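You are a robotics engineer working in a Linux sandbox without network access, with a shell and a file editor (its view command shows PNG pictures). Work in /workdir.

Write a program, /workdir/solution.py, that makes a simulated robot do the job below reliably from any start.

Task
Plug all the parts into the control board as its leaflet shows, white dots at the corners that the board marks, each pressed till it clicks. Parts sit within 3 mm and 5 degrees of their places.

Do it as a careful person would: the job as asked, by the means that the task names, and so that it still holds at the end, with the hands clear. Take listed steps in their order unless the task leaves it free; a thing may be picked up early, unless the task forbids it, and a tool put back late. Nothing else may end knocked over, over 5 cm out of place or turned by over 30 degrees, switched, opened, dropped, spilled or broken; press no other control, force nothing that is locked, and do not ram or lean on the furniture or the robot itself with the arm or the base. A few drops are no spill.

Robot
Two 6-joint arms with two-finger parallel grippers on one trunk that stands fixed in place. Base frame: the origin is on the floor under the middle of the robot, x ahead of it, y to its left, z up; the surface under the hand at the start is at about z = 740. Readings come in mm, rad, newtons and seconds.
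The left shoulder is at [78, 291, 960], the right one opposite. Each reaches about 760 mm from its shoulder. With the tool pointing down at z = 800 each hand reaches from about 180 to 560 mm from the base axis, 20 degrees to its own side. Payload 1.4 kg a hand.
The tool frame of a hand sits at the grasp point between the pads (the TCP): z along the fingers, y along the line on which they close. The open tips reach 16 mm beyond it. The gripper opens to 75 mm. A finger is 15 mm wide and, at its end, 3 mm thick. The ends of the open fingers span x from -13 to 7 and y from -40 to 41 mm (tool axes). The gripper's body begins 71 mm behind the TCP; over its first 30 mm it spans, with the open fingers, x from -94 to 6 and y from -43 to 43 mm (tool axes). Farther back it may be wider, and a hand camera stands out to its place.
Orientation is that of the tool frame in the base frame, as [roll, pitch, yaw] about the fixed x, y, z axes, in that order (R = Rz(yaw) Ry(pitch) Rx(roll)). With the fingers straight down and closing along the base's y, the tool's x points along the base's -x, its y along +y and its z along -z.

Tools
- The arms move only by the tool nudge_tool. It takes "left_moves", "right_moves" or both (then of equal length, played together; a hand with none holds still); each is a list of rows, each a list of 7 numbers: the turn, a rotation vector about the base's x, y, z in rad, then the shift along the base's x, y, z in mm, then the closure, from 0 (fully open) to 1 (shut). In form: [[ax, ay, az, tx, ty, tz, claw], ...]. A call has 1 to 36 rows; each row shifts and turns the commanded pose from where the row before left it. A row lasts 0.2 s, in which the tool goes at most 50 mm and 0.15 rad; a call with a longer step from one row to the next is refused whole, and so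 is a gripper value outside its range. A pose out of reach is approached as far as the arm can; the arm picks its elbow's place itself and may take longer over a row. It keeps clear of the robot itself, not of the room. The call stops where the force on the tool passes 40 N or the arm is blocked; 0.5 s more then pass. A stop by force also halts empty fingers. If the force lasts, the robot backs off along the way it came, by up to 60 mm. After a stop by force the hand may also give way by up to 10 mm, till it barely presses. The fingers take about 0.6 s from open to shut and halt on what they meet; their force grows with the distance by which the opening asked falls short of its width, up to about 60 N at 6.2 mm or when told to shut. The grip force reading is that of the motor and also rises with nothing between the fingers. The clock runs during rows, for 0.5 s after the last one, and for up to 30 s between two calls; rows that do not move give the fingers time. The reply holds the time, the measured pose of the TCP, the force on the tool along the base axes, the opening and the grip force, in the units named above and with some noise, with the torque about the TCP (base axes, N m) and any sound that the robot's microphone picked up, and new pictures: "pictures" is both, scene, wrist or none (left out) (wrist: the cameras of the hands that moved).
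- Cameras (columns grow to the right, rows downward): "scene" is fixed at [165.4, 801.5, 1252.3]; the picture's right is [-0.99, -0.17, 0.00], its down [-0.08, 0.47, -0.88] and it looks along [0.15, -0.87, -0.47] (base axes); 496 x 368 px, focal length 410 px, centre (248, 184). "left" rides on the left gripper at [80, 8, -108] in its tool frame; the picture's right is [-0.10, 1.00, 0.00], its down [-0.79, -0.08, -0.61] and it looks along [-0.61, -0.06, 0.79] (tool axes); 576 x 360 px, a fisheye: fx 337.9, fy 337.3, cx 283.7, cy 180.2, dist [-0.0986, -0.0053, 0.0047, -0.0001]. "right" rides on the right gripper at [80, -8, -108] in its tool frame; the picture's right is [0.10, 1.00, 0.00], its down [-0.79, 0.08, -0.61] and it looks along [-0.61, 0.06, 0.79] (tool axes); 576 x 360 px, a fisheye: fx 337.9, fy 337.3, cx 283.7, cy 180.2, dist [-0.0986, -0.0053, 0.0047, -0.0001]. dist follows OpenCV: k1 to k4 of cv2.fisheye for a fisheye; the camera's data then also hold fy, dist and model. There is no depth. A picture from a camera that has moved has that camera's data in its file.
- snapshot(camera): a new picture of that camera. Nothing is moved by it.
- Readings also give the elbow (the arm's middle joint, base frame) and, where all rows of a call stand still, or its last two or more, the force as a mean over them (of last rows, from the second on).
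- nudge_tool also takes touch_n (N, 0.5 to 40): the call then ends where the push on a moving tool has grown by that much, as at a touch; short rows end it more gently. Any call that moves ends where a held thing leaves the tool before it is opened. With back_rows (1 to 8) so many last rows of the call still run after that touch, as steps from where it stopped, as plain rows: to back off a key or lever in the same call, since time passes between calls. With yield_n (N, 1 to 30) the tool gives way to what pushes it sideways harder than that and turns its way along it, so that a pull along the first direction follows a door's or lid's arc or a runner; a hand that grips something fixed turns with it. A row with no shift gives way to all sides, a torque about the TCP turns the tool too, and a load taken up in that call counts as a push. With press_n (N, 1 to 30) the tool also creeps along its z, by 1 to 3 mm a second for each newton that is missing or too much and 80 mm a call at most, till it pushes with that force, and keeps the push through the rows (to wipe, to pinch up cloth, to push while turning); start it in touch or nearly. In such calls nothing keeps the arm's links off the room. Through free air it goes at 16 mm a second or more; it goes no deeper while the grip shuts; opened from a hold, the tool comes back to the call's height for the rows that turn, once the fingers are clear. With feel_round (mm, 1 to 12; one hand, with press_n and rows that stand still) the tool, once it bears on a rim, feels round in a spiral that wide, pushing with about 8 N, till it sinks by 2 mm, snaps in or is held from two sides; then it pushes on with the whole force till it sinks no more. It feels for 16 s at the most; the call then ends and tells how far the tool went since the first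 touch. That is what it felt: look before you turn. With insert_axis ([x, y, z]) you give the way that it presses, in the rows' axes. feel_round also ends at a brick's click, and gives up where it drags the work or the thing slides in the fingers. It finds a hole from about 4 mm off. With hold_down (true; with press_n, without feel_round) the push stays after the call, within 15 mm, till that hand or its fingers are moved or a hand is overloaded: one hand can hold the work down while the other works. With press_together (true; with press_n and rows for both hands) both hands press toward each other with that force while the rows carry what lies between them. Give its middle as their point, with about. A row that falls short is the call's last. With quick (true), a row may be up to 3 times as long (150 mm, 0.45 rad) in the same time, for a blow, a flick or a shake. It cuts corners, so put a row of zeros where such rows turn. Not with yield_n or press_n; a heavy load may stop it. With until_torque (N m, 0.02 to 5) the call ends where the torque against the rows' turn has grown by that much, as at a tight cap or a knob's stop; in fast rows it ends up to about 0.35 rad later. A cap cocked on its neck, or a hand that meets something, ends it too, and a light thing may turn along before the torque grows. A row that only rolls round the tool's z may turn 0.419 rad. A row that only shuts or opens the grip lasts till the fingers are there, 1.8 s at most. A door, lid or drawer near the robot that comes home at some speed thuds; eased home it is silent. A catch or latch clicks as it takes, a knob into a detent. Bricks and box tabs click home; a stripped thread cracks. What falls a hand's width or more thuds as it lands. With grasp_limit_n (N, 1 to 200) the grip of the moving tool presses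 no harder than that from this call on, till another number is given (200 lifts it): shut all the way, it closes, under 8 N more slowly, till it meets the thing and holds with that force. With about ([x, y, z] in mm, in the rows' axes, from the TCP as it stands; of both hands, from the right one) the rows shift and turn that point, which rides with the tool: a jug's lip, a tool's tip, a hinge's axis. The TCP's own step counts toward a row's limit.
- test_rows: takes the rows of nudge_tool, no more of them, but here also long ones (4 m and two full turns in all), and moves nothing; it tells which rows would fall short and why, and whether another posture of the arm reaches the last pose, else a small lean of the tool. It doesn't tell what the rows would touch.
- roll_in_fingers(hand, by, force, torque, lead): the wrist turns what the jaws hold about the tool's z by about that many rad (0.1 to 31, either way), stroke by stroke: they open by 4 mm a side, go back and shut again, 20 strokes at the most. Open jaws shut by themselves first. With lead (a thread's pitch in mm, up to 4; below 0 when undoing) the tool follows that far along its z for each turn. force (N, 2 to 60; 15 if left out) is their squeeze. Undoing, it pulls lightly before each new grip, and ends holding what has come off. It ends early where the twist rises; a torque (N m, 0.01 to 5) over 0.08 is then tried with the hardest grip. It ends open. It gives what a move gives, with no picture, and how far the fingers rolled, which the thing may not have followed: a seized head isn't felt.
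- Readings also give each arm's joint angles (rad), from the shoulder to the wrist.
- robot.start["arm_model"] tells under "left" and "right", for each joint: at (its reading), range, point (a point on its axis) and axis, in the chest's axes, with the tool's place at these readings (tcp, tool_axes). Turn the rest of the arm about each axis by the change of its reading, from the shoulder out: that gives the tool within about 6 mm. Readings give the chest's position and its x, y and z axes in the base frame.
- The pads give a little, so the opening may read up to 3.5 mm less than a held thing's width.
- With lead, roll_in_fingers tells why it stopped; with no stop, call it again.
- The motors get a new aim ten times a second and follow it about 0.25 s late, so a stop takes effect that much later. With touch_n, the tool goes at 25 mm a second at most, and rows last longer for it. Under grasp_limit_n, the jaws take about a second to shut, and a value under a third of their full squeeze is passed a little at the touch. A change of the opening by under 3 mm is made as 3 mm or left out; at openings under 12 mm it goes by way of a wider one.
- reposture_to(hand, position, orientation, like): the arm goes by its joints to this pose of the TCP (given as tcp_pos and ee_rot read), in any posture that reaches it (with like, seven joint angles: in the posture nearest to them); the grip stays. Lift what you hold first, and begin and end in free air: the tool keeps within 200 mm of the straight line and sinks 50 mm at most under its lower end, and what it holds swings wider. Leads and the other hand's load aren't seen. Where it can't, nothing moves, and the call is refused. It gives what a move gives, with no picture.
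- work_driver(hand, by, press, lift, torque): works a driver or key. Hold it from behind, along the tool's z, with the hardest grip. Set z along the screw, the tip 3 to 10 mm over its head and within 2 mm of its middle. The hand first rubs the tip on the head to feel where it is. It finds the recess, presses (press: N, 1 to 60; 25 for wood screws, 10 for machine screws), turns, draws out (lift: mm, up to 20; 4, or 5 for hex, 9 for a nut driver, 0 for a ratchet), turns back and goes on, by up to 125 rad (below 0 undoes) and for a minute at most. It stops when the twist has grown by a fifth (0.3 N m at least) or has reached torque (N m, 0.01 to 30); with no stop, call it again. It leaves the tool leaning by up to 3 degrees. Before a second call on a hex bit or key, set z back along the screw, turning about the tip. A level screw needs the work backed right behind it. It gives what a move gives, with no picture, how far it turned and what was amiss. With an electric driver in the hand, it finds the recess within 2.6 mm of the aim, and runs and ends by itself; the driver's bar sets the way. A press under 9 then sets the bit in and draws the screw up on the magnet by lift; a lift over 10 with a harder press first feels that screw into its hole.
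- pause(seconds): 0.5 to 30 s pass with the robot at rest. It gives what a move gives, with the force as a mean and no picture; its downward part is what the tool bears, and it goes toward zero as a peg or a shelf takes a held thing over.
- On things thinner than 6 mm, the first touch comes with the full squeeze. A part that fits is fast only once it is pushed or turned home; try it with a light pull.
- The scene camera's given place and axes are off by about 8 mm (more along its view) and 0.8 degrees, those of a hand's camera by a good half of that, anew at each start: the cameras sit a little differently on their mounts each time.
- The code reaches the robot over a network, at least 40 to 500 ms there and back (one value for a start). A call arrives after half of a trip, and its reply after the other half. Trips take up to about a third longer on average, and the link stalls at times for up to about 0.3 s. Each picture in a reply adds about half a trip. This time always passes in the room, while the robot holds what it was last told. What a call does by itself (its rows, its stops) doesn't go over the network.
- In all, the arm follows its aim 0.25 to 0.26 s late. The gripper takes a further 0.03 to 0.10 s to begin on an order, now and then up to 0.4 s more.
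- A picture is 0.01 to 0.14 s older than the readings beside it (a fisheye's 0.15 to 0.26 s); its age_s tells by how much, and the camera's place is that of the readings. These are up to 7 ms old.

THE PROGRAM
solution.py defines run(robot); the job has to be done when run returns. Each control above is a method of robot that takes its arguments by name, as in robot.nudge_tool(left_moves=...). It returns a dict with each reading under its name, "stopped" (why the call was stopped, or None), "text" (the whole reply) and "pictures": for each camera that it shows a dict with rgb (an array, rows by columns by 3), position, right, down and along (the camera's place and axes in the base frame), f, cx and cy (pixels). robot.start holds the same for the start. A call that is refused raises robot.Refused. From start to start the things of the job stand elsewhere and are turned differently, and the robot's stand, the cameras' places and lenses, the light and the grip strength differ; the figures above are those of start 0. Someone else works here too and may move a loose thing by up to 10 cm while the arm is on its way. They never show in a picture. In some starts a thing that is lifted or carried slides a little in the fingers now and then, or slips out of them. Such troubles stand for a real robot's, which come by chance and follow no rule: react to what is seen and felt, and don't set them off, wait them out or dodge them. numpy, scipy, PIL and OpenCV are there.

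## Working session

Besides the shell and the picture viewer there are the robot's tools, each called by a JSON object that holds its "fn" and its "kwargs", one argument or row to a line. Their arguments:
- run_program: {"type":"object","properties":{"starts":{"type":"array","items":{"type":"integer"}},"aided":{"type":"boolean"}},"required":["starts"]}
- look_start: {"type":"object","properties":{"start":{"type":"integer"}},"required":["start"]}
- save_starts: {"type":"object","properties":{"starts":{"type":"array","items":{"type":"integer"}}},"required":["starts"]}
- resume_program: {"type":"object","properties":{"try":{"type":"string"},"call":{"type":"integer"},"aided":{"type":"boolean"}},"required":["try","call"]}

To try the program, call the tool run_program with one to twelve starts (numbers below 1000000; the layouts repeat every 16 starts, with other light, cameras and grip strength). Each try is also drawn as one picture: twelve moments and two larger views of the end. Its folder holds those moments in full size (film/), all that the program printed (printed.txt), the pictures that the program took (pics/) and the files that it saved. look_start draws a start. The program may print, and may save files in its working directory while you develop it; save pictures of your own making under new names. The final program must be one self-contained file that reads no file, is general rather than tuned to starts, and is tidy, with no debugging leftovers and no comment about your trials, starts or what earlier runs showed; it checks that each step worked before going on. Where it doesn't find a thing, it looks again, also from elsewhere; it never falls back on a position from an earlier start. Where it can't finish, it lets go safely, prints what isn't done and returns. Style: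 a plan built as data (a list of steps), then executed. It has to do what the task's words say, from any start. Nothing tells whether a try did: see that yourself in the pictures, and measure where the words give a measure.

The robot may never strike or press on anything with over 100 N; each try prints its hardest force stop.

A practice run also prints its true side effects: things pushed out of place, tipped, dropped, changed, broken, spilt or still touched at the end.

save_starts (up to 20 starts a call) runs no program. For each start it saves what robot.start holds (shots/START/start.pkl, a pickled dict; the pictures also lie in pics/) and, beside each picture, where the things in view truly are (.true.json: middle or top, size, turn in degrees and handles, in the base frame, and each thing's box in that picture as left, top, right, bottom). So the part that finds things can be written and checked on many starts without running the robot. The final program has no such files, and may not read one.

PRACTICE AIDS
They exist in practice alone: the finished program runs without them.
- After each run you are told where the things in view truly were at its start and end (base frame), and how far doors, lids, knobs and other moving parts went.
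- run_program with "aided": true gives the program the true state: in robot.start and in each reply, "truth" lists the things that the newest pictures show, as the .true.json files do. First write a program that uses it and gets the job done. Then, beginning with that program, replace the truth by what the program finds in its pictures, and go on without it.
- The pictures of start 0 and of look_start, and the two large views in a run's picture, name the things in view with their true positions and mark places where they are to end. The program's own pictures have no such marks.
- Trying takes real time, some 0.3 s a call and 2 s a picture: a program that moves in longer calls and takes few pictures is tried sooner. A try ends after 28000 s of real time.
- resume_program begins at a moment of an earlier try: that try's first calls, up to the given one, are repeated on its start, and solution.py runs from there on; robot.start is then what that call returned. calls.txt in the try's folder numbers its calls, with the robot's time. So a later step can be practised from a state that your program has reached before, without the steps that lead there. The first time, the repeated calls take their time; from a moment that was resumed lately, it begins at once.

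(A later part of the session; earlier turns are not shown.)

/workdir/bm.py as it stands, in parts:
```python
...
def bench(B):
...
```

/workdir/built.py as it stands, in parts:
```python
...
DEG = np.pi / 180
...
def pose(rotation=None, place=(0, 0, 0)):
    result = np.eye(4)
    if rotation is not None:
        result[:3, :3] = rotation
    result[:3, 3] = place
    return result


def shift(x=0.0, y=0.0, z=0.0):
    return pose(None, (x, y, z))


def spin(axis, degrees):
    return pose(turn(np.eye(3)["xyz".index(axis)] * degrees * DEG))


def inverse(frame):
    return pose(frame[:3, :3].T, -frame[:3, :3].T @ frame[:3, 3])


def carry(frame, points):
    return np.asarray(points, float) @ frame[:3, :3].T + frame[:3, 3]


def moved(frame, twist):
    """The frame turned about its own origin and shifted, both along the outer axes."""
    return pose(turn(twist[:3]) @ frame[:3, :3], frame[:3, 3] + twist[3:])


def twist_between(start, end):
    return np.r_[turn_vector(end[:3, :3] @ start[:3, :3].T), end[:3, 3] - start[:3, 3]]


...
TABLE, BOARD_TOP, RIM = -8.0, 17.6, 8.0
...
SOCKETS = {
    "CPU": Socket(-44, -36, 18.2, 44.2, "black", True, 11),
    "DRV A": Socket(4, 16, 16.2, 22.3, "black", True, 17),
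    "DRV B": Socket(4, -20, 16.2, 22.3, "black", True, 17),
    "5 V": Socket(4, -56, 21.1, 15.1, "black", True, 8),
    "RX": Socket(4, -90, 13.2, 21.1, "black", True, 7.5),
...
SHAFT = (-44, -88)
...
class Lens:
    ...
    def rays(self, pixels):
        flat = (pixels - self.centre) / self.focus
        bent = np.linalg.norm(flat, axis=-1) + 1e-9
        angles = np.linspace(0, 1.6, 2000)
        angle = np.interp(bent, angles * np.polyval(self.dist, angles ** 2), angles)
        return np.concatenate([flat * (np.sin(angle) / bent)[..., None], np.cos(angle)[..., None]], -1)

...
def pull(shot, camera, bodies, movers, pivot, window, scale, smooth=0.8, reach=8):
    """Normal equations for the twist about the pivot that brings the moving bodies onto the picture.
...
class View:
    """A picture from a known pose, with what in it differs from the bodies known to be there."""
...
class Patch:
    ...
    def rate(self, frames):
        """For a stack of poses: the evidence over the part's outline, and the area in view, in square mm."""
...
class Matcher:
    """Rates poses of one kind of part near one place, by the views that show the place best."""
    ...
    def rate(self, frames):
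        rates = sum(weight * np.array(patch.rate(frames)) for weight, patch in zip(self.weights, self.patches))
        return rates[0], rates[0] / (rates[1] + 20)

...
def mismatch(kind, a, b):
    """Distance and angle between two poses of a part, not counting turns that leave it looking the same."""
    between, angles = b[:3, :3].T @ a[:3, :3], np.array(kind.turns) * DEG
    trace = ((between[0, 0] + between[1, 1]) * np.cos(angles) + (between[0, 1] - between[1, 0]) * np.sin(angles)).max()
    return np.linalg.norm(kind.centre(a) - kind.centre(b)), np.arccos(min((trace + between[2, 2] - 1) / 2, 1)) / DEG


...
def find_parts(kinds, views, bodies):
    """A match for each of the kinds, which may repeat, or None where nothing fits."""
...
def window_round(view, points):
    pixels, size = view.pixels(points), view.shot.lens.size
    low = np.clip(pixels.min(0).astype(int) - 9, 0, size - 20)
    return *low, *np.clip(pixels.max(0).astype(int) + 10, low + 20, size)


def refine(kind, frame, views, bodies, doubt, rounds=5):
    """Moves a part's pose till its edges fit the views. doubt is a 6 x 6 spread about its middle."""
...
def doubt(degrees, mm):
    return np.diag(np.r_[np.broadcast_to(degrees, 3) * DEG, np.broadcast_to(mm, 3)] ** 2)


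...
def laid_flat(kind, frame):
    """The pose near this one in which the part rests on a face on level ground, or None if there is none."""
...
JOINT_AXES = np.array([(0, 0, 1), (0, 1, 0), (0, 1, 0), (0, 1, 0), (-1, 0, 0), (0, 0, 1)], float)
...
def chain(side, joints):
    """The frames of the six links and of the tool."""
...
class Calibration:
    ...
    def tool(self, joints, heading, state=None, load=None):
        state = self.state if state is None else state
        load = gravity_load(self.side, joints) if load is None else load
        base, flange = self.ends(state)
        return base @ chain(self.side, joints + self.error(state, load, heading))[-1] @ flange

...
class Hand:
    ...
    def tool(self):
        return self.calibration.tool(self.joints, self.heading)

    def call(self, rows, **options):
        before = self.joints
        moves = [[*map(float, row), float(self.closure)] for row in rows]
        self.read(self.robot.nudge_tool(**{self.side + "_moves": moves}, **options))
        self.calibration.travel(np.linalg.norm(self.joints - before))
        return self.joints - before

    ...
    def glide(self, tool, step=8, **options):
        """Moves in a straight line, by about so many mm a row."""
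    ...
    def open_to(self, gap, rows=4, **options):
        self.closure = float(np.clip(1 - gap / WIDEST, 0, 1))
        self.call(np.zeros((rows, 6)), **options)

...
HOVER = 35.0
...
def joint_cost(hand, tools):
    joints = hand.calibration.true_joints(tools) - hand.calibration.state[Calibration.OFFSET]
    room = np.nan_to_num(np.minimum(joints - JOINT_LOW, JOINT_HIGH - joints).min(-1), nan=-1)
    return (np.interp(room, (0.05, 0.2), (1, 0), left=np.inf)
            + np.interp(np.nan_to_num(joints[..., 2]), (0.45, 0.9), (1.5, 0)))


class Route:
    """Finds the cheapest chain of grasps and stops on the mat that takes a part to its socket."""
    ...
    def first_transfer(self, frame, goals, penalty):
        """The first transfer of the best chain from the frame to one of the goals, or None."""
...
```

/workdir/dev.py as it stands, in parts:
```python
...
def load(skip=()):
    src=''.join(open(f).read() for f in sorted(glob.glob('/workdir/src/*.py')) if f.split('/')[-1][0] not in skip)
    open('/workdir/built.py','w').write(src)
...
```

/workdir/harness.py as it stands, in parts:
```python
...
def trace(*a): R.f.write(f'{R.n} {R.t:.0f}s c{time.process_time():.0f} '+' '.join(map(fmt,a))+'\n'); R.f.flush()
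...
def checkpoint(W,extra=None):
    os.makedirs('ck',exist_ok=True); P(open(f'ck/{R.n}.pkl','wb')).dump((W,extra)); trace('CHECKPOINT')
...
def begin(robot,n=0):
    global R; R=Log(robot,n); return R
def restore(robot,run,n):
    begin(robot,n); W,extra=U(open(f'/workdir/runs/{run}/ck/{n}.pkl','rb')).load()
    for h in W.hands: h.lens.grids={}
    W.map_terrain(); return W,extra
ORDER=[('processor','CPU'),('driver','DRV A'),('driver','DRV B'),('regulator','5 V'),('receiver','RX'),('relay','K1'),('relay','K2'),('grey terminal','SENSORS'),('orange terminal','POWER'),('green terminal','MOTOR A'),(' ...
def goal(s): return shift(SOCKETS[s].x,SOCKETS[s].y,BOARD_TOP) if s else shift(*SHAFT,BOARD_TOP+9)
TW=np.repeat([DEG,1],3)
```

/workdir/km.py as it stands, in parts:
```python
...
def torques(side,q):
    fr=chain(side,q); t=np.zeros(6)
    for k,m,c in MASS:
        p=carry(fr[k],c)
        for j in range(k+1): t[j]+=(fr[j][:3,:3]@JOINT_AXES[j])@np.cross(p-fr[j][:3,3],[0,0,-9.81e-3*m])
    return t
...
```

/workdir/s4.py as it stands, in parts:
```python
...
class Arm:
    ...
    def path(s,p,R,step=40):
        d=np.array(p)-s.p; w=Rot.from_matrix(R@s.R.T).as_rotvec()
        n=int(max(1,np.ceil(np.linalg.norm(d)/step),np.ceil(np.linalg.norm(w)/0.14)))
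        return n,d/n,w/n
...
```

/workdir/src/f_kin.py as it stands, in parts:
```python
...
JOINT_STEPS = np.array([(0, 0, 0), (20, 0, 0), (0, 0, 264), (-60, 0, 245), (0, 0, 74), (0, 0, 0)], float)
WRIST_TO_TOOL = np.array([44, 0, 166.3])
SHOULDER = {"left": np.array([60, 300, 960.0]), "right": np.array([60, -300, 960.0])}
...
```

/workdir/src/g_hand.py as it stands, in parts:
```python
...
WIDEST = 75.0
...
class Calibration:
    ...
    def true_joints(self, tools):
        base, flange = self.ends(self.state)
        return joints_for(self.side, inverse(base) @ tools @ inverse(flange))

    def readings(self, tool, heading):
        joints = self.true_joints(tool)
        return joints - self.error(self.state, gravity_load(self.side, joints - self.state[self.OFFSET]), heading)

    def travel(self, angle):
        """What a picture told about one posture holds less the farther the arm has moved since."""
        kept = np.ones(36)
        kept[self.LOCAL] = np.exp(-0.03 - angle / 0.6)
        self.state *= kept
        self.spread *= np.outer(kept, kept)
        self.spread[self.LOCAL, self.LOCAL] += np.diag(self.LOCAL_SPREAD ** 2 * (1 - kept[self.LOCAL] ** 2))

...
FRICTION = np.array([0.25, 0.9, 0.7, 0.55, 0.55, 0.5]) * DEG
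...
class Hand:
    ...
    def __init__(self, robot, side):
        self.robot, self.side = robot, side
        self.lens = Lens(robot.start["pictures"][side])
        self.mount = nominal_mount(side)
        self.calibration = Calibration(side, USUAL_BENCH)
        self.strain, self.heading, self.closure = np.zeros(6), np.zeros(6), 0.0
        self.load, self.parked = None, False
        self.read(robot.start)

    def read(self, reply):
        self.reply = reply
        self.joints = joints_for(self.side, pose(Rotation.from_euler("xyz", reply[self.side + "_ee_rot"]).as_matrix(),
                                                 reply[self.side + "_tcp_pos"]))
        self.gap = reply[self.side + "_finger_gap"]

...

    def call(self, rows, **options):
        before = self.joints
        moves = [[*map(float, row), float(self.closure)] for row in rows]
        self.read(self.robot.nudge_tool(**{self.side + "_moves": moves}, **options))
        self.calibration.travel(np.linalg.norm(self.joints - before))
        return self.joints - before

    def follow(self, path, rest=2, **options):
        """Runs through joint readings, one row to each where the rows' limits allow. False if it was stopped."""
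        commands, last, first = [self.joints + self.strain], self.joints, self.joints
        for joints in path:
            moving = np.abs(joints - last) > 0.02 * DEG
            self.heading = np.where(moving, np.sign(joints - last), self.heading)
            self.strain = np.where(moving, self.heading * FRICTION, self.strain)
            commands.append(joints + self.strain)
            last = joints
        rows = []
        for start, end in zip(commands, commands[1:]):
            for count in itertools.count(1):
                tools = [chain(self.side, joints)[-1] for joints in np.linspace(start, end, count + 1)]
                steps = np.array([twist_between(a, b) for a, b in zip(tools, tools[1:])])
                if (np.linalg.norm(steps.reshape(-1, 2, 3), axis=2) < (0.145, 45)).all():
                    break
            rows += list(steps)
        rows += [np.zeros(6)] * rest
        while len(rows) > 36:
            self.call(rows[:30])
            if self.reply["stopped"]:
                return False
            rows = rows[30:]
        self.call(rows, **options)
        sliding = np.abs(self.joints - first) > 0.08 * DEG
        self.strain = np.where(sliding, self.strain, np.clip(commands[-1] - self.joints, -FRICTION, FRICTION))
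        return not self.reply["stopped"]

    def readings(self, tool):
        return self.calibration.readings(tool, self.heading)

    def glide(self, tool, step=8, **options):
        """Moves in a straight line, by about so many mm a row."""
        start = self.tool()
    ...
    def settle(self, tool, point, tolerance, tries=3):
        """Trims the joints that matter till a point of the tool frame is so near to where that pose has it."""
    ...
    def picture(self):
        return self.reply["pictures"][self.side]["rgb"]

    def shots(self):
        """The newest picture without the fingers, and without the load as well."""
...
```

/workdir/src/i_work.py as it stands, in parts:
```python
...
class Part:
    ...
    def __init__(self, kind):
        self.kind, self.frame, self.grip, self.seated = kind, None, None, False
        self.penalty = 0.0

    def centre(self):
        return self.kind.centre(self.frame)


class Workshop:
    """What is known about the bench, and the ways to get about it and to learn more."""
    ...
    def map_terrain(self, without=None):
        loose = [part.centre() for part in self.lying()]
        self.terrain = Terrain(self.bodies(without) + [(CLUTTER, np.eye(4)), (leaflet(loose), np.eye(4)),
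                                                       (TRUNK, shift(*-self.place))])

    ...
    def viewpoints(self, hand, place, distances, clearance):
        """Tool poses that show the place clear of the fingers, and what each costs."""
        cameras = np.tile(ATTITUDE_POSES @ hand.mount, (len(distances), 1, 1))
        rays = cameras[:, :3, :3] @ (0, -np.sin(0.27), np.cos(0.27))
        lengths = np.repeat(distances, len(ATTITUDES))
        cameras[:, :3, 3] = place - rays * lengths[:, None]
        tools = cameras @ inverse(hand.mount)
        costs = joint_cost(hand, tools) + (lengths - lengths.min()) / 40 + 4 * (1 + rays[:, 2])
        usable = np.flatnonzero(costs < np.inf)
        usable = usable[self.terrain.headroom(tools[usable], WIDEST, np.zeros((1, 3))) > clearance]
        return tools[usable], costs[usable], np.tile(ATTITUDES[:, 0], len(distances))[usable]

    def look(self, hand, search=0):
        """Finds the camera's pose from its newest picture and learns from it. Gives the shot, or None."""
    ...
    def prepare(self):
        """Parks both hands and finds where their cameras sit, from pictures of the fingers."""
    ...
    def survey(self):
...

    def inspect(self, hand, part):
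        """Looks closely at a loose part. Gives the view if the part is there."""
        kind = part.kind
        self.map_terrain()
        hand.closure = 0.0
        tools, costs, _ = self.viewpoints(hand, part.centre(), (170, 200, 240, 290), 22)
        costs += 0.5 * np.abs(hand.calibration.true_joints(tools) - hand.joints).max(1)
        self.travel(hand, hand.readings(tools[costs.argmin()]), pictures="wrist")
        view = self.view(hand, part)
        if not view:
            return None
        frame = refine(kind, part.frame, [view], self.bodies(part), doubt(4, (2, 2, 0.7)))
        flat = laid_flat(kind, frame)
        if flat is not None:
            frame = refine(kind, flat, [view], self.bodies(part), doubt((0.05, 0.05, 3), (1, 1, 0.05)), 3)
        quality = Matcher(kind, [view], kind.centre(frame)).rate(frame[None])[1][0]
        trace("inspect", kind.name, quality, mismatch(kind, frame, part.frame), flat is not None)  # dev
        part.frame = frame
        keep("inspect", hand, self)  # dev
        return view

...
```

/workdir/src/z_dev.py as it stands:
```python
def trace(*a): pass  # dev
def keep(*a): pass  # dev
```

```bash
cd /workdir/runs/011_start1; cat trace.txt; grep -v -E '^(left|right|chest|time)' replies.txt | cut -c1-200
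```

```text
34 143s c1 press4 [-0.18 -0.16 0.35 -0.59 0.23 3.40] [-0.02 -0.20 2.44] None [left joints allow a turn about the tool's z of truth pictures] [[421.00 44.00 777.00]]
35 145s c1 press8 [-0.29 -0.21 0.24 -0.86 -0.18 2.61] [0.97 -0.21 5.43] None [left joints allow a turn about the tool's z of truth pictures] [[421.00 44.00 776.00]]
36 146s c1 press12 [-0.29 -0.32 0.25 -1.00 -0.26 1.82] [1.77 -0.70 9.70] None [left joints allow a turn about the tool's z of truth pictures] [[421.00 44.00 776.00]]
37 148s c1 press16 [-0.35 -0.43 0.25 -0.75 -0.46 1.03] [2.61 -0.97 13.61] None [left joints allow a turn about the tool's z of heard truth pictures] [[421.00 44.00 775.00]]
38 150s c1 press20 [-0.47 -0.55 0.55 -0.89 -0.59 0.55] [1.97 0.22 16.26] None [left joints allow a turn about the tool's z of truth pictures] [[421.00 44.00 775.00]]
39 152s c1 press25 [-0.59 -0.55 0.62 -1.08 -0.82 -0.05] [1.44 1.08 19.89] None [left joints allow a turn about the tool's z of truth pictures] [[421.00 44.00 775.00]]
40 154s c1 press30 [-0.76 -0.61 0.74 -1.24 -0.86 -1.04] [0.82 1.61 24.16] None [left joints allow a turn about the tool's z of truth pictures] [[421.00 44.00 775.00]]
41 156s c1 pull [-1.00 -0.67 0.99 -1.21 -0.94 -0.62] [1.40 1.53 23.12] None [left joints allow a turn about the tool's z of truth pictures] [[421.00 44.00 775.00]]
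42 158s c1 pull [-1.06 -0.73 0.99 -1.38 -1.05 -0.10] [1.50 1.46 20.18] None [left joints allow a turn about the tool's z of truth pictures] [[421.00 44.00 775.00]]
43 160s c1 pull [-1.17 -0.72 1.00 -1.48 -1.09 0.10] [1.40 1.38 17.85] None [left joints allow a turn about the tool's z of truth pictures] [[421.00 44.00 775.00]]
#34 nudge_tool {'left_moves': 5, 'press_n': 4, 'pictures': 'wrist'}
#35 nudge_tool {'left_moves': 5, 'press_n': 8, 'pictures': 'wrist'}
#36 nudge_tool {'left_moves': 5, 'press_n': 12, 'pictures': 'wrist'}
#37 nudge_tool {'left_moves': 5, 'press_n': 16, 'pictures': 'wrist'}
heard: snap
#38 nudge_tool {'left_moves': 5, 'press_n': 20, 'pictures': 'wrist'}
#39 nudge_tool {'left_moves': 5, 'press_n': 25, 'pictures': 'wrist'}
#40 nudge_tool {'left_moves': 5, 'press_n': 30, 'pictures': 'wrist'}
#41 nudge_tool {'left_moves': 9, 'pictures': 'wrist'}
#42 nudge_tool {'left_moves': 7, 'pictures': 'wrist'}
#43 nudge_tool {'left_moves': 7, 'pictures': 'wrist'}
```

```bash
cd /workdir/runs/011_start1; grep -E '^(#|left_wrist|left_ft|left_joint|left_tcp)' replies.txt | cut -d: -f2- | paste - - - - - | cut -c1-220
```

```text
 5, 'press_n': 4, 'pictures': 'wrist'}	 [421.4, 46.8, 795.5]	 [0.2, -0.5, 3.8]	 [0.03, -0.06, -0.06]	 [0.541, 1.044, 0.0, 1.011, 1.15, 1.518, 0.545]
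 5, 'press_n': 8, 'pictures': 'wrist'}	 [421.1, 46.4, 794.7]	 [0.9, -0.4, 7.8]	 [0.07, -0.07, -0.06]	 [0.541, 1.045, 0.0, 1.014, 1.147, 1.518, 0.545]
 5, 'press_n': 12, 'pictures': 'wrist'}	 [420.9, 46.3, 793.9]	 [3.6, -0.1, 12.0]	 [0.07, -0.08, 0.01]	 [0.541, 1.042, 0.0, 1.021, 1.138, 1.518, 0.545]
 5, 'press_n': 16, 'pictures': 'wrist'}	 [421.1, 46.1, 793.1]	 [2.9, -0.4, 15.0]	 [0.12, -0.23, 0.06]	 [0.541, 1.042, 0.0, 1.025, 1.133, 1.518, 0.545]
 5, 'press_n': 20, 'pictures': 'wrist'}	 [420.9, 46.0, 792.6]	 [1.4, 0.3, 17.3]	 [-0.05, -0.24, 0.12]	 [0.541, 1.038, 0.0, 1.035, 1.126, 1.518, 0.55]
 5, 'press_n': 25, 'pictures': 'wrist'}	 [420.7, 45.8, 792.0]	 [0.6, 0.0, 20.4]	 [-0.05, -0.24, 0.12]	 [0.541, 1.037, 0.0, 1.04, 1.119, 1.517, 0.55]
 5, 'press_n': 30, 'pictures': 'wrist'}	 [420.5, 45.8, 791.0]	 [1.0, 1.8, 26.2]	 [0.11, -0.13, 0.12]	 [0.541, 1.033, 0.0, 1.051, 1.11, 1.513, 0.552]
 9, 'pictures': 'wrist'}	 [420.5, 45.8, 791.4]	 [0.4, 2.1, 23.0]	 [-0.07, -0.26, 0.07]	 [0.539, 1.028, 0.0, 1.058, 1.105, 1.511, 0.553]
 7, 'pictures': 'wrist'}	 [420.3, 45.7, 791.9]	 [1.5, 1.7, 19.7]	 [-0.17, -0.26, 0.05]	 [0.539, 1.025, 0.0, 1.061, 1.101, 1.51, 0.553]
 7, 'pictures': 'wrist'}	 [420.2, 45.7, 792.1]	 [2.3, 1.5, 18.0]	 [-0.21, -0.3, 0.11]	 [0.539, 1.023, 0.0, 1.063, 1.101, 1.51, 0.553]
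```

```bash
cd /workdir; cat > solution.py <<'E'
import sys; sys.path.insert(0,'/workdir')
from harness import *
def jac(side,q):
    F=chain(side,q); p=F[-1][:3,3]; A=[f[:3,:3]@a for f,a in zip(F,JOINT_AXES)]
    return np.array([np.r_[a,np.cross(a,p-f[:3,3])/1000] for f,a in zip(F,A)]).T
def run(robot):
    W,_=restore(robot,'010_start1',33); part=W.parts[0]; h=W.hands[0]; G=goal('CPU')
    h.glide(shift(z=-7)@h.tool(),2)
    cmd=[h.joints+h.strain]; base=cmd[0].copy(); D=[]
    def to(q,n=4):
        T=[chain('left',x)[-1] for x in np.linspace(cmd[0],q,n+1)]; cmd[0]=q
        h.call([twist_between(a,b) for a,b in zip(T,T[1:])]+[np.zeros(6)]*4)
        r=h.reply; w=np.r_[r['left_ft_torque'],r['left_mean force']]; tau=-jac('left',h.joints).T@w
        D.append((q-h.joints,tau)); trace((q-h.joints)/DEG,tau,w,r.get('heard'),twist_between(G,h.tool()@part.grip)/TW)
    K=np.array([80,80,80,10,10,10.])
    for f in (10,20,0):
        to(base+jac('left',h.joints).T@[0,0,0,0,0,-f]/K)
    for j in range(6):
        for s in(1,-1): to(base+np.eye(6)[j]*s*3*DEG)
    to(base)
    X,Y=map(np.array,zip(*D)); trace([np.polyfit(X[:,j],Y[:,j],1) for j in range(6)])
    h.open_to(52); h.glide(shift(z=40)@h.tool())
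E
```

```text
(no output)
```

{"fn": "resume_program", "kwargs": {
  "try": "010_start1",
  "call": 33
}}

```text
start 1: the program ran to its end; ended at 183 s after 19 calls; force stops 0; side effects: none; picture: runs/012_start1/film.png
truly, at the start (base frame, mm): processor module middle [325.0, 148.0, 758.0], turned -148.0 degrees; regulator module middle [412.0, 246.0, 757.0], turned 29.0 degrees; receiver module middle [649.0, 344.0, 750.0], turned 173.0 degrees; motor driver middle [513.0, 365.0, 756.0], turned 13.0 degrees; motor driver middle [344.0, 63.0, 756.0], turned -57.0 degrees; plug-in relay middle [402.0, 305.0, 756.0], turned -70.0 degrees; plug-in relay middle [590.0, 103.0, 756.0], turned 101.0 degrees; green blade fuse middle [304.0, -174.0, 752.0], turned -46.0 degrees; orange blade fuse middle [294.0, 77.0, 752.0], turned -26.0 degrees; red blade fuse middle [356.0, -42.0, 752.0], turned 51.0 degrees; two-way terminal block middle [609.0, -214.0, 755.0], turned -38.0 degrees; two-way terminal block middle [344.0, -127.0, 755.0], turned 78.0 degrees; three-way terminal block middle [551.0, -196.0, 755.0], turned -52.0 degrees; four-way terminal block middle [571.0, 24.0, 755.0], turned -69.0 degrees; speed knob middle [538.0, 303.0, 756.0], turned -39.0 degrees; control board middle [465.0, 80.0, 768.0], turned -90.0 degrees
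truly, at the end (base frame, mm): processor module middle [421.0, 44.0, 775.0], turned -90.0 degrees; regulator module middle [412.0, 246.0, 757.0], turned 29.0 degrees; receiver module middle [649.0, 344.0, 750.0], turned 173.0 degrees; motor driver middle [513.0, 365.0, 756.0], turned 13.0 degrees; motor driver middle [344.0, 63.0, 756.0], turned -57.0 degrees; plug-in relay middle [402.0, 305.0, 756.0], turned -70.0 degrees; plug-in relay middle [590.0, 103.0, 756.0], turned 100.0 degrees; green blade fuse middle [304.0, -174.0, 752.0], turned -46.0 degrees; orange blade fuse middle [294.0, 77.0, 752.0], turned -26.0 degrees; red blade fuse middle [356.0, -42.0, 752.0], turned 51.0 degrees; two-way terminal block middle [609.0, -214.0, 755.0], turned -39.0 degrees; two-way terminal block middle [344.0, -127.0, 755.0], turned 78.0 degrees; three-way terminal block middle [551.0, -196.0, 755.0], turned -52.0 degrees; four-way terminal block middle [571.0, 24.0, 755.0], turned -69.0 degrees; speed knob middle [538.0, 303.0, 756.0], turned -39.0 degrees; control board middle [465.0, 80.0, 768.0], turned -90.0 degrees
```

```bash
cd /workdir/runs/012_start1; cat trace.txt
```

```text
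35 145s c1 [-0.14 3.08 2.05 -3.03 2.15 -0.24] [-0.09 4.57 1.49 -1.13 0.36 0.03] [-0.17 -0.22 0.13 -2.77 1.83 11.53] snap [0.22 0.01 0.32 -0.25 0.32 0.55]
36 148s c1 [-0.17 5.78 3.72 -6.41 3.80 -0.11] [-0.22 9.19 4.00 -1.19 0.69 0.03] [-0.27 -0.27 0.10 -1.14 1.14 21.60] None [0.40 0.13 0.49 -0.09 0.72 -0.57]
37 150s c1 [-0.17 -0.04 1.20 -0.55 0.57 -0.01] [-0.51 2.21 1.12 0.05 0.17 0.07] [-0.35 -0.26 0.14 0.06 0.97 4.47] None [0.15 0.24 0.62 -0.44 -0.18 2.11]
38 152s c1 [1.99 -0.05 1.04 -0.41 1.51 -0.16] [2.16 0.78 0.60 0.06 0.41 0.12] [0.49 0.01 -0.15 -0.85 -4.95 1.76] None [-0.66 0.76 1.36 1.46 2.77 1.90]
39 154s c1 [-2.29 0.04 1.09 -0.54 -0.56 0.06] [-2.44 2.65 1.33 0.03 -0.17 0.01] [-0.65 -0.13 0.26 2.17 4.51 5.44] None [1.14 -0.34 -0.24 -2.66 -2.37 1.75]
40 157s c1 [0.09 2.62 1.52 -0.89 -0.22 0.12] [-0.32 3.42 1.07 -0.84 0.12 -0.01] [-0.17 -0.31 0.10 -2.23 2.18 8.52] None [1.01 0.13 0.46 -0.94 0.84 0.62]
41 159s c1 [-0.05 -2.37 0.16 0.10 0.03 0.40] [0.09 -0.52 0.27 0.73 0.11 0.16] [-0.14 -0.10 0.11 1.32 -1.48 -2.35] None [0.49 -0.27 0.90 -0.56 0.74 2.70]
42 161s c1 [-0.05 0.75 2.62 0.41 0.08 0.29] [-0.38 4.19 3.10 0.76 0.08 0.08] [0.16 0.12 -0.05 5.31 -2.53 8.11] None [0.49 -0.16 0.79 -1.69 1.27 1.60]
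43 164s c1 [-0.00 -0.62 -0.75 -1.41 0.15 0.14] [-0.10 -1.90 -2.44 -1.49 0.25 -0.05] [-0.47 -0.05 0.19 -6.68 4.45 -2.03] None [0.73 0.36 0.60 -0.43 0.01 1.88]
44 166s c1 [-0.12 -0.55 2.03 1.26 0.25 0.17] [-0.41 1.92 1.66 0.75 0.15 0.10] [-0.20 -0.07 0.07 3.06 -1.21 2.92] None [0.89 0.82 0.76 -2.18 1.69 2.05]
45 168s c1 [-0.10 0.11 0.84 -3.22 0.32 0.18] [-0.38 2.80 1.81 0.17 -0.05 0.14] [0.25 0.10 0.07 2.83 -1.13 5.98] None [0.31 0.02 0.75 -0.27 0.18 1.54]
46 170s c1 [-0.13 0.07 0.88 -0.49 2.99 0.14] [0.72 0.61 -0.23 -0.64 0.39 -0.03] [-0.11 0.00 -0.02 -2.82 0.02 2.29] None [0.72 0.08 0.73 -0.57 1.85 1.55]
47 173s c1 [-0.21 0.02 0.96 -0.50 -2.22 -0.06] [-0.42 1.44 1.00 0.17 -0.25 -0.01] [0.22 -0.02 -0.04 2.05 -0.16 2.93] None [0.03 0.49 0.66 -1.35 0.21 1.80]
48 175s c1 [-0.15 0.07 0.86 -0.47 0.54 2.49] [0.29 0.33 -0.32 -0.63 0.10 0.36] [0.20 -0.03 0.34 -2.32 -0.11 1.73] None [0.22 0.38 0.13 -1.39 1.00 1.72]
49 177s c1 [-0.21 -0.02 1.03 -0.57 0.51 -2.66] [0.23 1.29 0.48 -0.31 -0.02 -0.34] [0.07 0.00 -0.33 -0.19 0.40 3.30] None [0.30 0.37 1.04 -0.89 0.72 1.71]
50 180s c1 [-0.12 -0.05 1.10 -0.69 0.38 0.03] [0.32 0.32 -0.54 -0.86 0.09 -0.07] [0.05 0.01 -0.02 -2.83 1.15 2.05] None [0.44 0.37 0.64 -1.28 0.88 1.71]
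50 180s c1 [[60.57 0.03] [69.24 1.41] [75.24 -0.77] [13.20 -0.02] [8.55 0.06] [7.80 0.03]]
```

```bash
cd /workdir
python3 - <<'E'
p='src/f_kin.py'; s=open(p).read()
s+='''

def give(side, joints, point, force):
    """How far the joints' commands must lead so that a point of the tool frame pushes with a force in N."""
    frames = chain(side, joints)
    levers = [np.cross(frame[:3, :3] @ axis, carry(frames[-1], point) - frame[:3, 3])
              for frame, axis in zip(frames, JOINT_AXES)]
    return np.array(levers) @ force / 1000 / STIFFNESS
'''
s=s.replace('WRIST_TO_TOOL =','STIFFNESS = np.array([80, 80, 80, 10, 10, 10.0])\nWRIST_TO_TOOL =',1)
open(p,'w').write(s)

p='src/g_hand.py'; s=open(p).read()
i=s.index('    def call(self'); j=s.index('    def readings(self, tool):\n        return self.calibration')
s=s[:i]+'''    def call(self, rows, **options):
        before = self.joints
        moves = [[*map(float, row), float(self.closure)] for row in rows]
        self.read(self.robot.nudge_tool(**{self.side + "_moves": moves}, **options))
        self.calibration.travel(np.linalg.norm(self.joints - before))
        self.heard += str(self.reply.get("heard", ""))
        return not self.reply["stopped"]

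    def command(self, commands, rest, **options):
        """Leads the joints' command through these values, one row to each where the rows' limits allow."""
        rows = []
        for start, end in zip([self.joints + self.strain, *commands], commands):
            for count in itertools.count(1):
                tools = [chain(self.side, joints)[-1] for joints in np.linspace(start, end, count + 1)]
                steps = np.array([twist_between(a, b) for a, b in zip(tools, tools[1:])])
                if (np.linalg.norm(steps.reshape(-1, 2, 3), axis=2) < (0.145, 45)).all():
                    break
            rows += list(steps)
        rows += [np.zeros(6)] * rest
        while len(rows) > 36 and self.call(rows[:30]):
            rows = rows[30:]
        done = len(rows) <= 36 and self.call(rows, **options)
        self.strain = commands[-1] - self.joints if done else self.felt_strain()
        return done

    def felt_strain(self):
        """How far the command leads the joints, by the motors' torques."""
        frames = chain(self.side, self.joints)
        force, torque = (np.array(self.reply[self.side + key]) for key in ("_wrist_force", "_ft_torque"))
        return -np.array([frame[:3, :3] @ axis @ (torque + np.cross(frames[-1][:3, 3] - frame[:3, 3], force) / 1000)
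                          for frame, axis in zip(frames, JOINT_AXES)]) / STIFFNESS

    def follow(self, path, rest=2, **options):
        """Runs through joint readings in free air. False if it was stopped."""
        commands, first, strain = [], self.joints, np.clip(self.strain, -FRICTION, FRICTION)
        for last, joints in zip([first, *path], path):
            moving = np.abs(joints - last) > 0.02 * DEG
            self.heading = np.where(moving, np.sign(joints - last), self.heading)
            strain = np.where(moving, self.heading * FRICTION, strain)
            commands.append(joints + strain)
        if not self.command(commands, rest, **options):
            return False
        sliding = np.abs(self.joints - first) > 0.08 * DEG
        self.strain = np.where(sliding, strain, np.clip(self.strain, -FRICTION, FRICTION))
        return True

    def push(self, joints, point, forces, rest=2, **options):
        """Aims at the joint readings and pushes there, at a point of the tool frame, with one force after another."""
        return self.command([joints + give(self.side, joints, point, force) for force in forces], rest, **options)

'''+s[j:]
s=s.replace("self.load, self.parked = None, False","self.load, self.parked, self.heard = None, False, \"\"")
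open(p,'w').write(s)

p='src/i_work.py'; s=open(p).read()
s=s[:s.index('    def inspect(self')]
s=s.replace("costs = joint_cost(hand, tools) + (lengths - lengths.min()) / 40 + 4 * (1 + rays[:, 2])",
 "costs = joint_cost(hand, tools) + (lengths - lengths.min()) / 40 + np.abs(np.arccos(-rays[:, 2]) / DEG - 27) / 15")
s+='''    def rate(self, kind, frame, view, bodies):
        """How well the colours and the edges in the view bear out the part's pose."""
        window = window_round(view, carry(frame, kind.corners))
        edges = pull(view.shot, view.camera, bodies + [(kind.shape, frame)], [len(bodies)], frame[:3, 3], window, 2, 1.2, 24)[2]
        matcher = Matcher(kind, [view], kind.centre(frame))
        return matcher.rate(frame[None])[1][0] if matcher.views else 0.0, edges

    def measure(self, part, views, spread):
        """Refines a loose part's pose, which is known to so many degrees and mm."""
        kind, bodies = part.kind, self.bodies(part)
        frame = laid_flat(kind, part.frame)
        if frame is None or spread[0] > 3:
            part.frame = refine(kind, part.frame, views, bodies, doubt(*spread))
            frame = laid_flat(kind, part.frame)
        if frame is not None:
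            part.frame = refine(kind, frame, views, bodies, doubt((0.05, 0.05, spread[0]), (spread[1], spread[1], 0.03)), 4)
        return self.rate(kind, part.frame, views[-1], bodies)

    def inspect(self, hand, part):
        """Looks closely at a loose part. Gives the view if the part is there."""
        self.map_terrain()
        hand.closure = 0.0
        tools, costs, _ = self.viewpoints(hand, part.centre(), (170, 200, 240, 290), 22)
        costs += 0.5 * np.abs(hand.calibration.true_joints(tools) - hand.joints).max(1)
        self.travel(hand, hand.readings(tools[costs.argmin()]), pictures="wrist")
        view = self.view(hand, part)
        if not view:
            return None
        before = part.frame  # dev
        colours, edges = self.measure(part, [view], (4, 1.5))
        trace("inspect", part.kind.name, colours, edges, mismatch(part.kind, before, part.frame), laid_flat(part.kind, part.frame) is not None)  # dev
        keep("inspect", hand, self)  # dev
        return view if edges > 0.55 and colours > 0.05 else None

    def search(self, part):
        """Looks for a part round where it was last, then all over the bench."""
        place, part.frame = part.centre() * (1, 1, 0), None
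        hand = min(self.hands, key=lambda hand: np.linalg.norm(hand.calibration.stand[:3, 3] - place))
        self.map_terrain()
        hand.closure = 0.0
        tools, costs, yaws = self.viewpoints(hand, place, (250, 290), 30)
        views = []
        for yaw in (-50, 50):
            self.travel(hand, hand.readings(tools[np.argmin(costs + np.abs(yaws - yaw) / 30)]), pictures="wrist")
            views.append(self.view(hand))
        match, = find_parts([part.kind], [view for view in views if view], self.bodies())
        trace("search", match and (match.quality, part.kind.centre(match.frame), place))  # dev
        part.frame = match and match.frame
        keep("search", hand, self)  # dev
'''
open(p,'w').write(s)
E
cat > src/j_move.py <<'E'


# ---------------------------------------------------------------- moving the parts

DOWN = np.array([0, 0, -1.0])


def check_grip(shop, hand, spread=(0.4, 0.12)):
    """Refines the pose of the held part in the hand from the newest picture."""
    part, kind = hand.load, hand.load.kind
    shot = shop.look(hand) or hand.shots()[0]
    tool, bodies = hand.tool(), shop.bodies()
    view = View(shot, tool @ hand.mount, bodies)
    axes = np.kron(np.eye(2), tool[:3, :3])
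    centred = lambda frame: inverse(tool) @ frame @ shift(*kind.middle)  # dev
    free = refine(kind, tool @ part.grip, [view], bodies, axes @ doubt((0.7, 3, 0.7), (0.8, 0.4, 0.8)) @ axes.T)  # dev
    frame = refine(kind, tool @ part.grip, [view], bodies, axes @ doubt(*spread) @ axes.T, 3)
    rating = shop.rate(kind, frame, view, bodies)
    trace("grip", rating, *(twist_between(centred(tool @ part.grip), centred(f)) / np.repeat([DEG, 1], 3) for f in (frame, free)))  # dev
    part.grip = inverse(tool) @ frame
    keep("grip", hand, shop)  # dev


def pick(shop, part, transfer, seen):
    hand, grasp, kind = transfer.hand, transfer.grasp, part.kind
    hand.closure = 1 - grasp.opening / WIDEST
    shop.map_terrain()
    shop.travel(hand, hand.readings(shift(z=HOVER) @ part.frame @ grasp.tool), pictures="wrist")
    view = shop.view(hand, part)
    before = part.frame  # dev
    rating = shop.measure(part, [seen, view] if view else [seen], (2, 0.7))
    trace("hover", rating, twist_between(before, part.frame) / np.repeat([DEG, 1], 3))  # dev
    keep("hover", hand, shop)  # dev
    tool = part.frame @ grasp.tool
    hand.glide(shift(z=22) @ tool, rest=1)
    hand.settle(shift(z=22) @ tool, (0, 0, 10), 1.3, 2)
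    hand.glide(shift(z=5) @ tool, 6, rest=1)
    hand.glide(tool, 3, rest=1)
    trace("down", twist_between(tool, hand.tool()) / np.repeat([DEG, 1], 3))  # dev
    hand.open_to(0, 4, pictures="wrist")
    trace("closed", hand.gap, grasp.width)  # dev
    if not grasp.width - 4 < hand.gap < grasp.width + 1.5:
        keep("missed", hand, shop)  # dev
        hand.open_to(grasp.opening)
        hand.glide(shift(z=HOVER) @ hand.tool())
        return False
    planned = inverse(grasp.tool) @ shift(*kind.middle)

    def squeezed():
        offset = twist_between(planned, inverse(hand.tool()) @ part.frame @ shift(*kind.middle))
        return moved(planned, offset * (0, 1, 0, 1, 0, 1)) @ shift(*-kind.middle)

    part.grip, hand.load = squeezed(), part
    view = shop.view(hand)
    part.grip = squeezed()
    if view:
        tool = hand.tool()
        part.grip = inverse(tool) @ refine(kind, tool @ part.grip, [view], shop.bodies(), doubt((0.3, 0.3, 1), (0.7, 0.7, 0.08)), 4)
    trace("held", twist_between(planned, squeezed() @ shift(*kind.middle)) / np.repeat([DEG, 1], 3), twist_between(planned, part.grip @ shift(*kind.middle)) / np.repeat([DEG, 1], 3))  # dev
    keep("held", hand, shop)  # dev
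    hand.glide(shift(z=HOVER) @ hand.tool(), rest=0)
    return True


def let_go(shop, hand, gap):
    part, hand.load = hand.load, None
    hand.open_to(gap)
    part.frame, part.grip = hand.tool() @ part.grip, None
    hand.glide(shift(z=HOVER) @ hand.tool(), 6, rest=0)


def put_down(shop, part, transfer):
    hand = transfer.hand

    def at(height):
        return shift(z=height) @ transfer.target @ inverse(part.grip)

    shop.map_terrain()
    shop.travel(hand, hand.readings(at(22)), pictures="wrist")
    check_grip(shop, hand)
    hand.glide(at(6), 6, rest=1)
    hand.glide(at(-1), 2.5, rest=1)
    trace("put", twist_between(at(0), hand.tool()) / np.repeat([DEG, 1], 3))  # dev
    let_go(shop, hand, transfer.grasp.opening + 3)
    flat = laid_flat(part.kind, part.frame)
    part.frame = transfer.target if flat is None else flat


def insert(shop, part, transfer):
    hand, goal = transfer.hand, transfer.target

    def at(height):
        return shift(z=height) @ goal @ inverse(part.grip)

    def offset():
        return twist_between(goal, hand.tool() @ part.grip) / np.repeat([DEG, 1], 3)

    mouth = 13 if part.kind.name == "knob" else RIM
    shop.map_terrain()
    shop.travel(hand, hand.readings(at(mouth + 16)))
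    hand.glide(at(mouth + 7), 4, rest=3, pictures="wrist")
    check_grip(shop, hand)
    checkpoint(shop, transfer._replace(hand=None))  # dev
    hand.heard = ""
    for attempt in range(3):
        hand.glide(at(mouth + 3.5), 3, rest=1)
        hand.settle(at(mouth + 3.5), part.grip[:3, 3], 0.5)
        trace("above", offset())  # dev
        hand.glide(at(mouth - 2), 1.5, rest=1)
        trace("entered", offset())  # dev
        aim = hand.readings(at(3))
        hand.push(aim, part.grip[:3, 3], [DOWN * 3, DOWN * 5])
        trace("leaned", offset())  # dev
        if offset()[5] < mouth - 3:
            for force in (12, 18, 25, 32):
                hand.push(hand.joints, part.grip[:3, 3], [DOWN * (force - 3), DOWN * force])
                trace("pressed", force, offset(), hand.heard, hand.reply[hand.side + "_wrist_force"])  # dev
                if "snap" in hand.heard:
                    break
            hand.push(hand.joints, part.grip[:3, 3], [DOWN * force / 2, DOWN * 0], 3, pictures="wrist")
            shop.look(hand)
            trace("seated", offset())  # dev
            keep("seated", hand, shop)  # dev
            break
        hand.push(hand.joints, part.grip[:3, 3], [DOWN * 1], 3, pictures="wrist")
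        check_grip(shop, hand)
        trace("rim", offset())  # dev
        hand.glide(at(mouth + 7), 4, rest=1)
    part.seated = "snap" in hand.heard
    let_go(shop, hand, transfer.grasp.opening - 4)
    if part.seated:
        part.frame = goal
    return True


def plug(shop, name, socket):
    seat = shift(SOCKETS[socket].x, SOCKETS[socket].y, BOARD_TOP) if socket in SOCKETS else shift(*SHAFT, BOARD_TOP + 9)
    part = next(part for part in shop.parts if part.kind.name == name and not part.seated and not part.tried)
    part.tried = True
    goals = [seat @ spin("z", angle) for angle in part.kind.turns]

    def plan():
        shop.map_terrain(part)
        return Route(part.kind, shop.hands, shop.terrain).first_transfer(part.frame, goals, part.penalty)

    for _ in range(6):
        if part.frame is None:
            return False
        transfer = plan()
        if not transfer:
            return False
        seen = shop.inspect(transfer.hand, part)
        if not seen:
            shop.search(part)
            continue
        transfer = plan()
        if not transfer:
            return False
        pitch = lambda frame: -np.arcsin((frame @ transfer.grasp.tool)[2, 0]) / DEG  # dev
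        trace("PLAN", name, transfer.hand.side, transfer.final, transfer.cost, "xyz"[np.abs(transfer.grasp.tool[:3, 1]).argmax()], pitch(part.frame), pitch(transfer.target), transfer.grasp.tool[:3, 3])  # dev
        if not pick(shop, part, transfer, seen):
            continue
        if not transfer.final:
            put_down(shop, part, transfer)
        elif insert(shop, part, transfer):
            return part.seated
    return False
E
echo 'def checkpoint(*a): pass  # dev' >> src/z_dev.py
sed -i 's/        self.penalty = 0.0/        self.penalty, self.tried = 0.0, False/' src/i_work.py
cat > solution.py <<'E'
import sys; sys.path.insert(0,'/workdir')
from harness import *
def run(robot):
    W=Workshop(begin(robot),[k for k,_ in ORDER]); W.prepare(); W.survey(); checkpoint(W); out=''
    for k,s in ORDER:
        trace('=====',k,s); ok=plug(W,k,s); trace('RESULT',k,ok); out+='+' if ok else '-'; checkpoint(W)
    print(out)
E
python3 dev.py
```

```text
(no output)
```

{"fn": "run_program", "kwargs": {
  "starts": [1,4],
  "aided": true
}}

```text
start 1: the program ran to its end; ended at 1662 s after 666 calls; force stops 0; side effects: none; picture: runs/013_start1/film.png
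truly, at the start (base frame, mm): processor module middle [325.0, 148.0, 758.0], turned -148.0 degrees; regulator module middle [412.0, 246.0, 757.0], turned 29.0 degrees; receiver module middle [649.0, 344.0, 750.0], turned 173.0 degrees; motor driver middle [513.0, 365.0, 756.0], turned 13.0 degrees; motor driver middle [344.0, 63.0, 756.0], turned -57.0 degrees; plug-in relay middle [402.0, 305.0, 756.0], turned -70.0 degrees; plug-in relay middle [590.0, 103.0, 756.0], turned 101.0 degrees; green blade fuse middle [304.0, -174.0, 752.0], turned -46.0 degrees; orange blade fuse middle [294.0, 77.0, 752.0], turned -26.0 degrees; red blade fuse middle [356.0, -42.0, 752.0], turned 51.0 degrees; two-way terminal block middle [609.0, -214.0, 755.0], turned -38.0 degrees; two-way terminal block middle [344.0, -127.0, 755.0], turned 78.0 degrees; three-way terminal block middle [551.0, -196.0, 755.0], turned -52.0 degrees; four-way terminal block middle [571.0, 24.0, 755.0], turned -69.0 degrees; speed knob middle [538.0, 303.0, 756.0], turned -39.0 degrees; control board middle [465.0, 80.0, 768.0], turned -90.0 degrees
truly, at the end (base frame, mm): processor module middle [419.0, 44.0, 775.0], turned -89.0 degrees; regulator module middle [468.0, 25.0, 775.0], turned -88.0 degrees; receiver module middle [468.0, -9.0, 777.0], turned 91.0 degrees; motor driver middle [467.0, 97.0, 777.0], turned -89.0 degrees; motor driver middle [467.0, 61.0, 777.0], turned -89.0 degrees; plug-in relay middle [466.0, 133.0, 781.0], turned -89.0 degrees; plug-in relay middle [465.0, 169.0, 781.0], turned 89.0 degrees; green blade fuse middle [417.0, 168.0, 781.0], turned -90.0 degrees; orange blade fuse middle [428.0, 129.0, 776.0], turned -89.0 degrees; red blade fuse middle [419.0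, 92.0, 781.0], turned 90.0 degrees; two-way terminal block middle [510.0, 170.0, 777.0], turned -91.0 degrees; two-way terminal block middle [511.0, 128.0, 777.0], turned -90.0 degrees; three-way terminal block middle [511.0, 74.0, 777.0], turned -90.0 degrees; four-way terminal block middle [512.0, 12.0, 778.0], turned -89.0 degrees; speed knob middle [420.0, -8.0, 786.0], turned -47.0 degrees; control board middle [463.0, 81.0, 768.0], turned -89.0 degrees
++++-++-++++-++

start 4: the program ran to its end; ended at 1665 s after 650 calls; force stops 0; side effects: none; picture: runs/013_start4/film.png
truly, at the start (base frame, mm): processor module middle [488.0, 362.0, 758.0], turned -149.0 degrees; regulator module middle [341.0, 196.0, 757.0], turned 40.0 degrees; receiver module middle [291.0, 303.0, 758.0], turned -116.0 degrees; motor driver middle [269.0, 167.0, 748.0], turned -41.0 degrees; motor driver middle [323.0, 344.0, 756.0], turned 5.0 degrees; plug-in relay middle [432.0, 279.0, 756.0], turned 115.0 degrees; plug-in relay middle [419.0, 386.0, 754.0], turned 167.0 degrees; green blade fuse middle [399.0, -204.0, 752.0], turned -63.0 degrees; orange blade fuse middle [568.0, -206.0, 752.0], turned -90.0 degrees; red blade fuse middle [465.0, -133.0, 752.0], turned 132.0 degrees; two-way terminal block middle [576.0, 230.0, 755.0], turned -107.0 degrees; two-way terminal block middle [586.0, 136.0, 755.0], turned -36.0 degrees; three-way terminal block middle [321.0, 126.0, 755.0], turned 16.0 degrees; four-way terminal block middle [598.0, -9.0, 755.0], turned -78.0 degrees; speed knob middle [520.0, 283.0, 756.0], turned 63.0 degrees; flux jar middle [345.0, 465.0, 765.0], turned -90.0 degrees
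truly, at the end (base frame, mm): processor module middle [421.0, 44.0, 775.0], turned -90.0 degrees; regulator module middle [469.0, 24.0, 775.0], turned -89.0 degrees; receiver module middle [469.0, -10.0, 777.0], turned -90.0 degrees; motor driver middle [469.0, 96.0, 777.0], turned -90.0 degrees; motor driver middle [469.0, 60.0, 777.0], turned -90.0 degrees; plug-in relay middle [469.0, 168.0, 781.0], turned 89.0 degrees; plug-in relay middle [467.0, 132.0, 782.0], turned 90.0 degrees; green blade fuse middle [364.0, -47.0, 763.0], turned 31.0 degrees; orange blade fuse middle [421.0, 130.0, 780.0], turned 90.0 degrees; red blade fuse middle [421.0, 92.0, 780.0], turned 91.0 degrees; two-way terminal block middle [513.0, 168.0, 777.0], turned -90.0 degrees; two-way terminal block middle [513.0, 126.0, 777.0], turned -90.0 degrees; three-way terminal block middle [513.0, 72.0, 777.0], turned -91.0 degrees; four-way terminal block middle [513.0, 10.0, 777.0], turned -90.0 degrees; speed knob middle [421.0, -8.0, 786.0], turned -170.0 degrees; control board middle [465.0, 80.0, 768.0], turned -90.0 degrees
++++-++++++++-+
```

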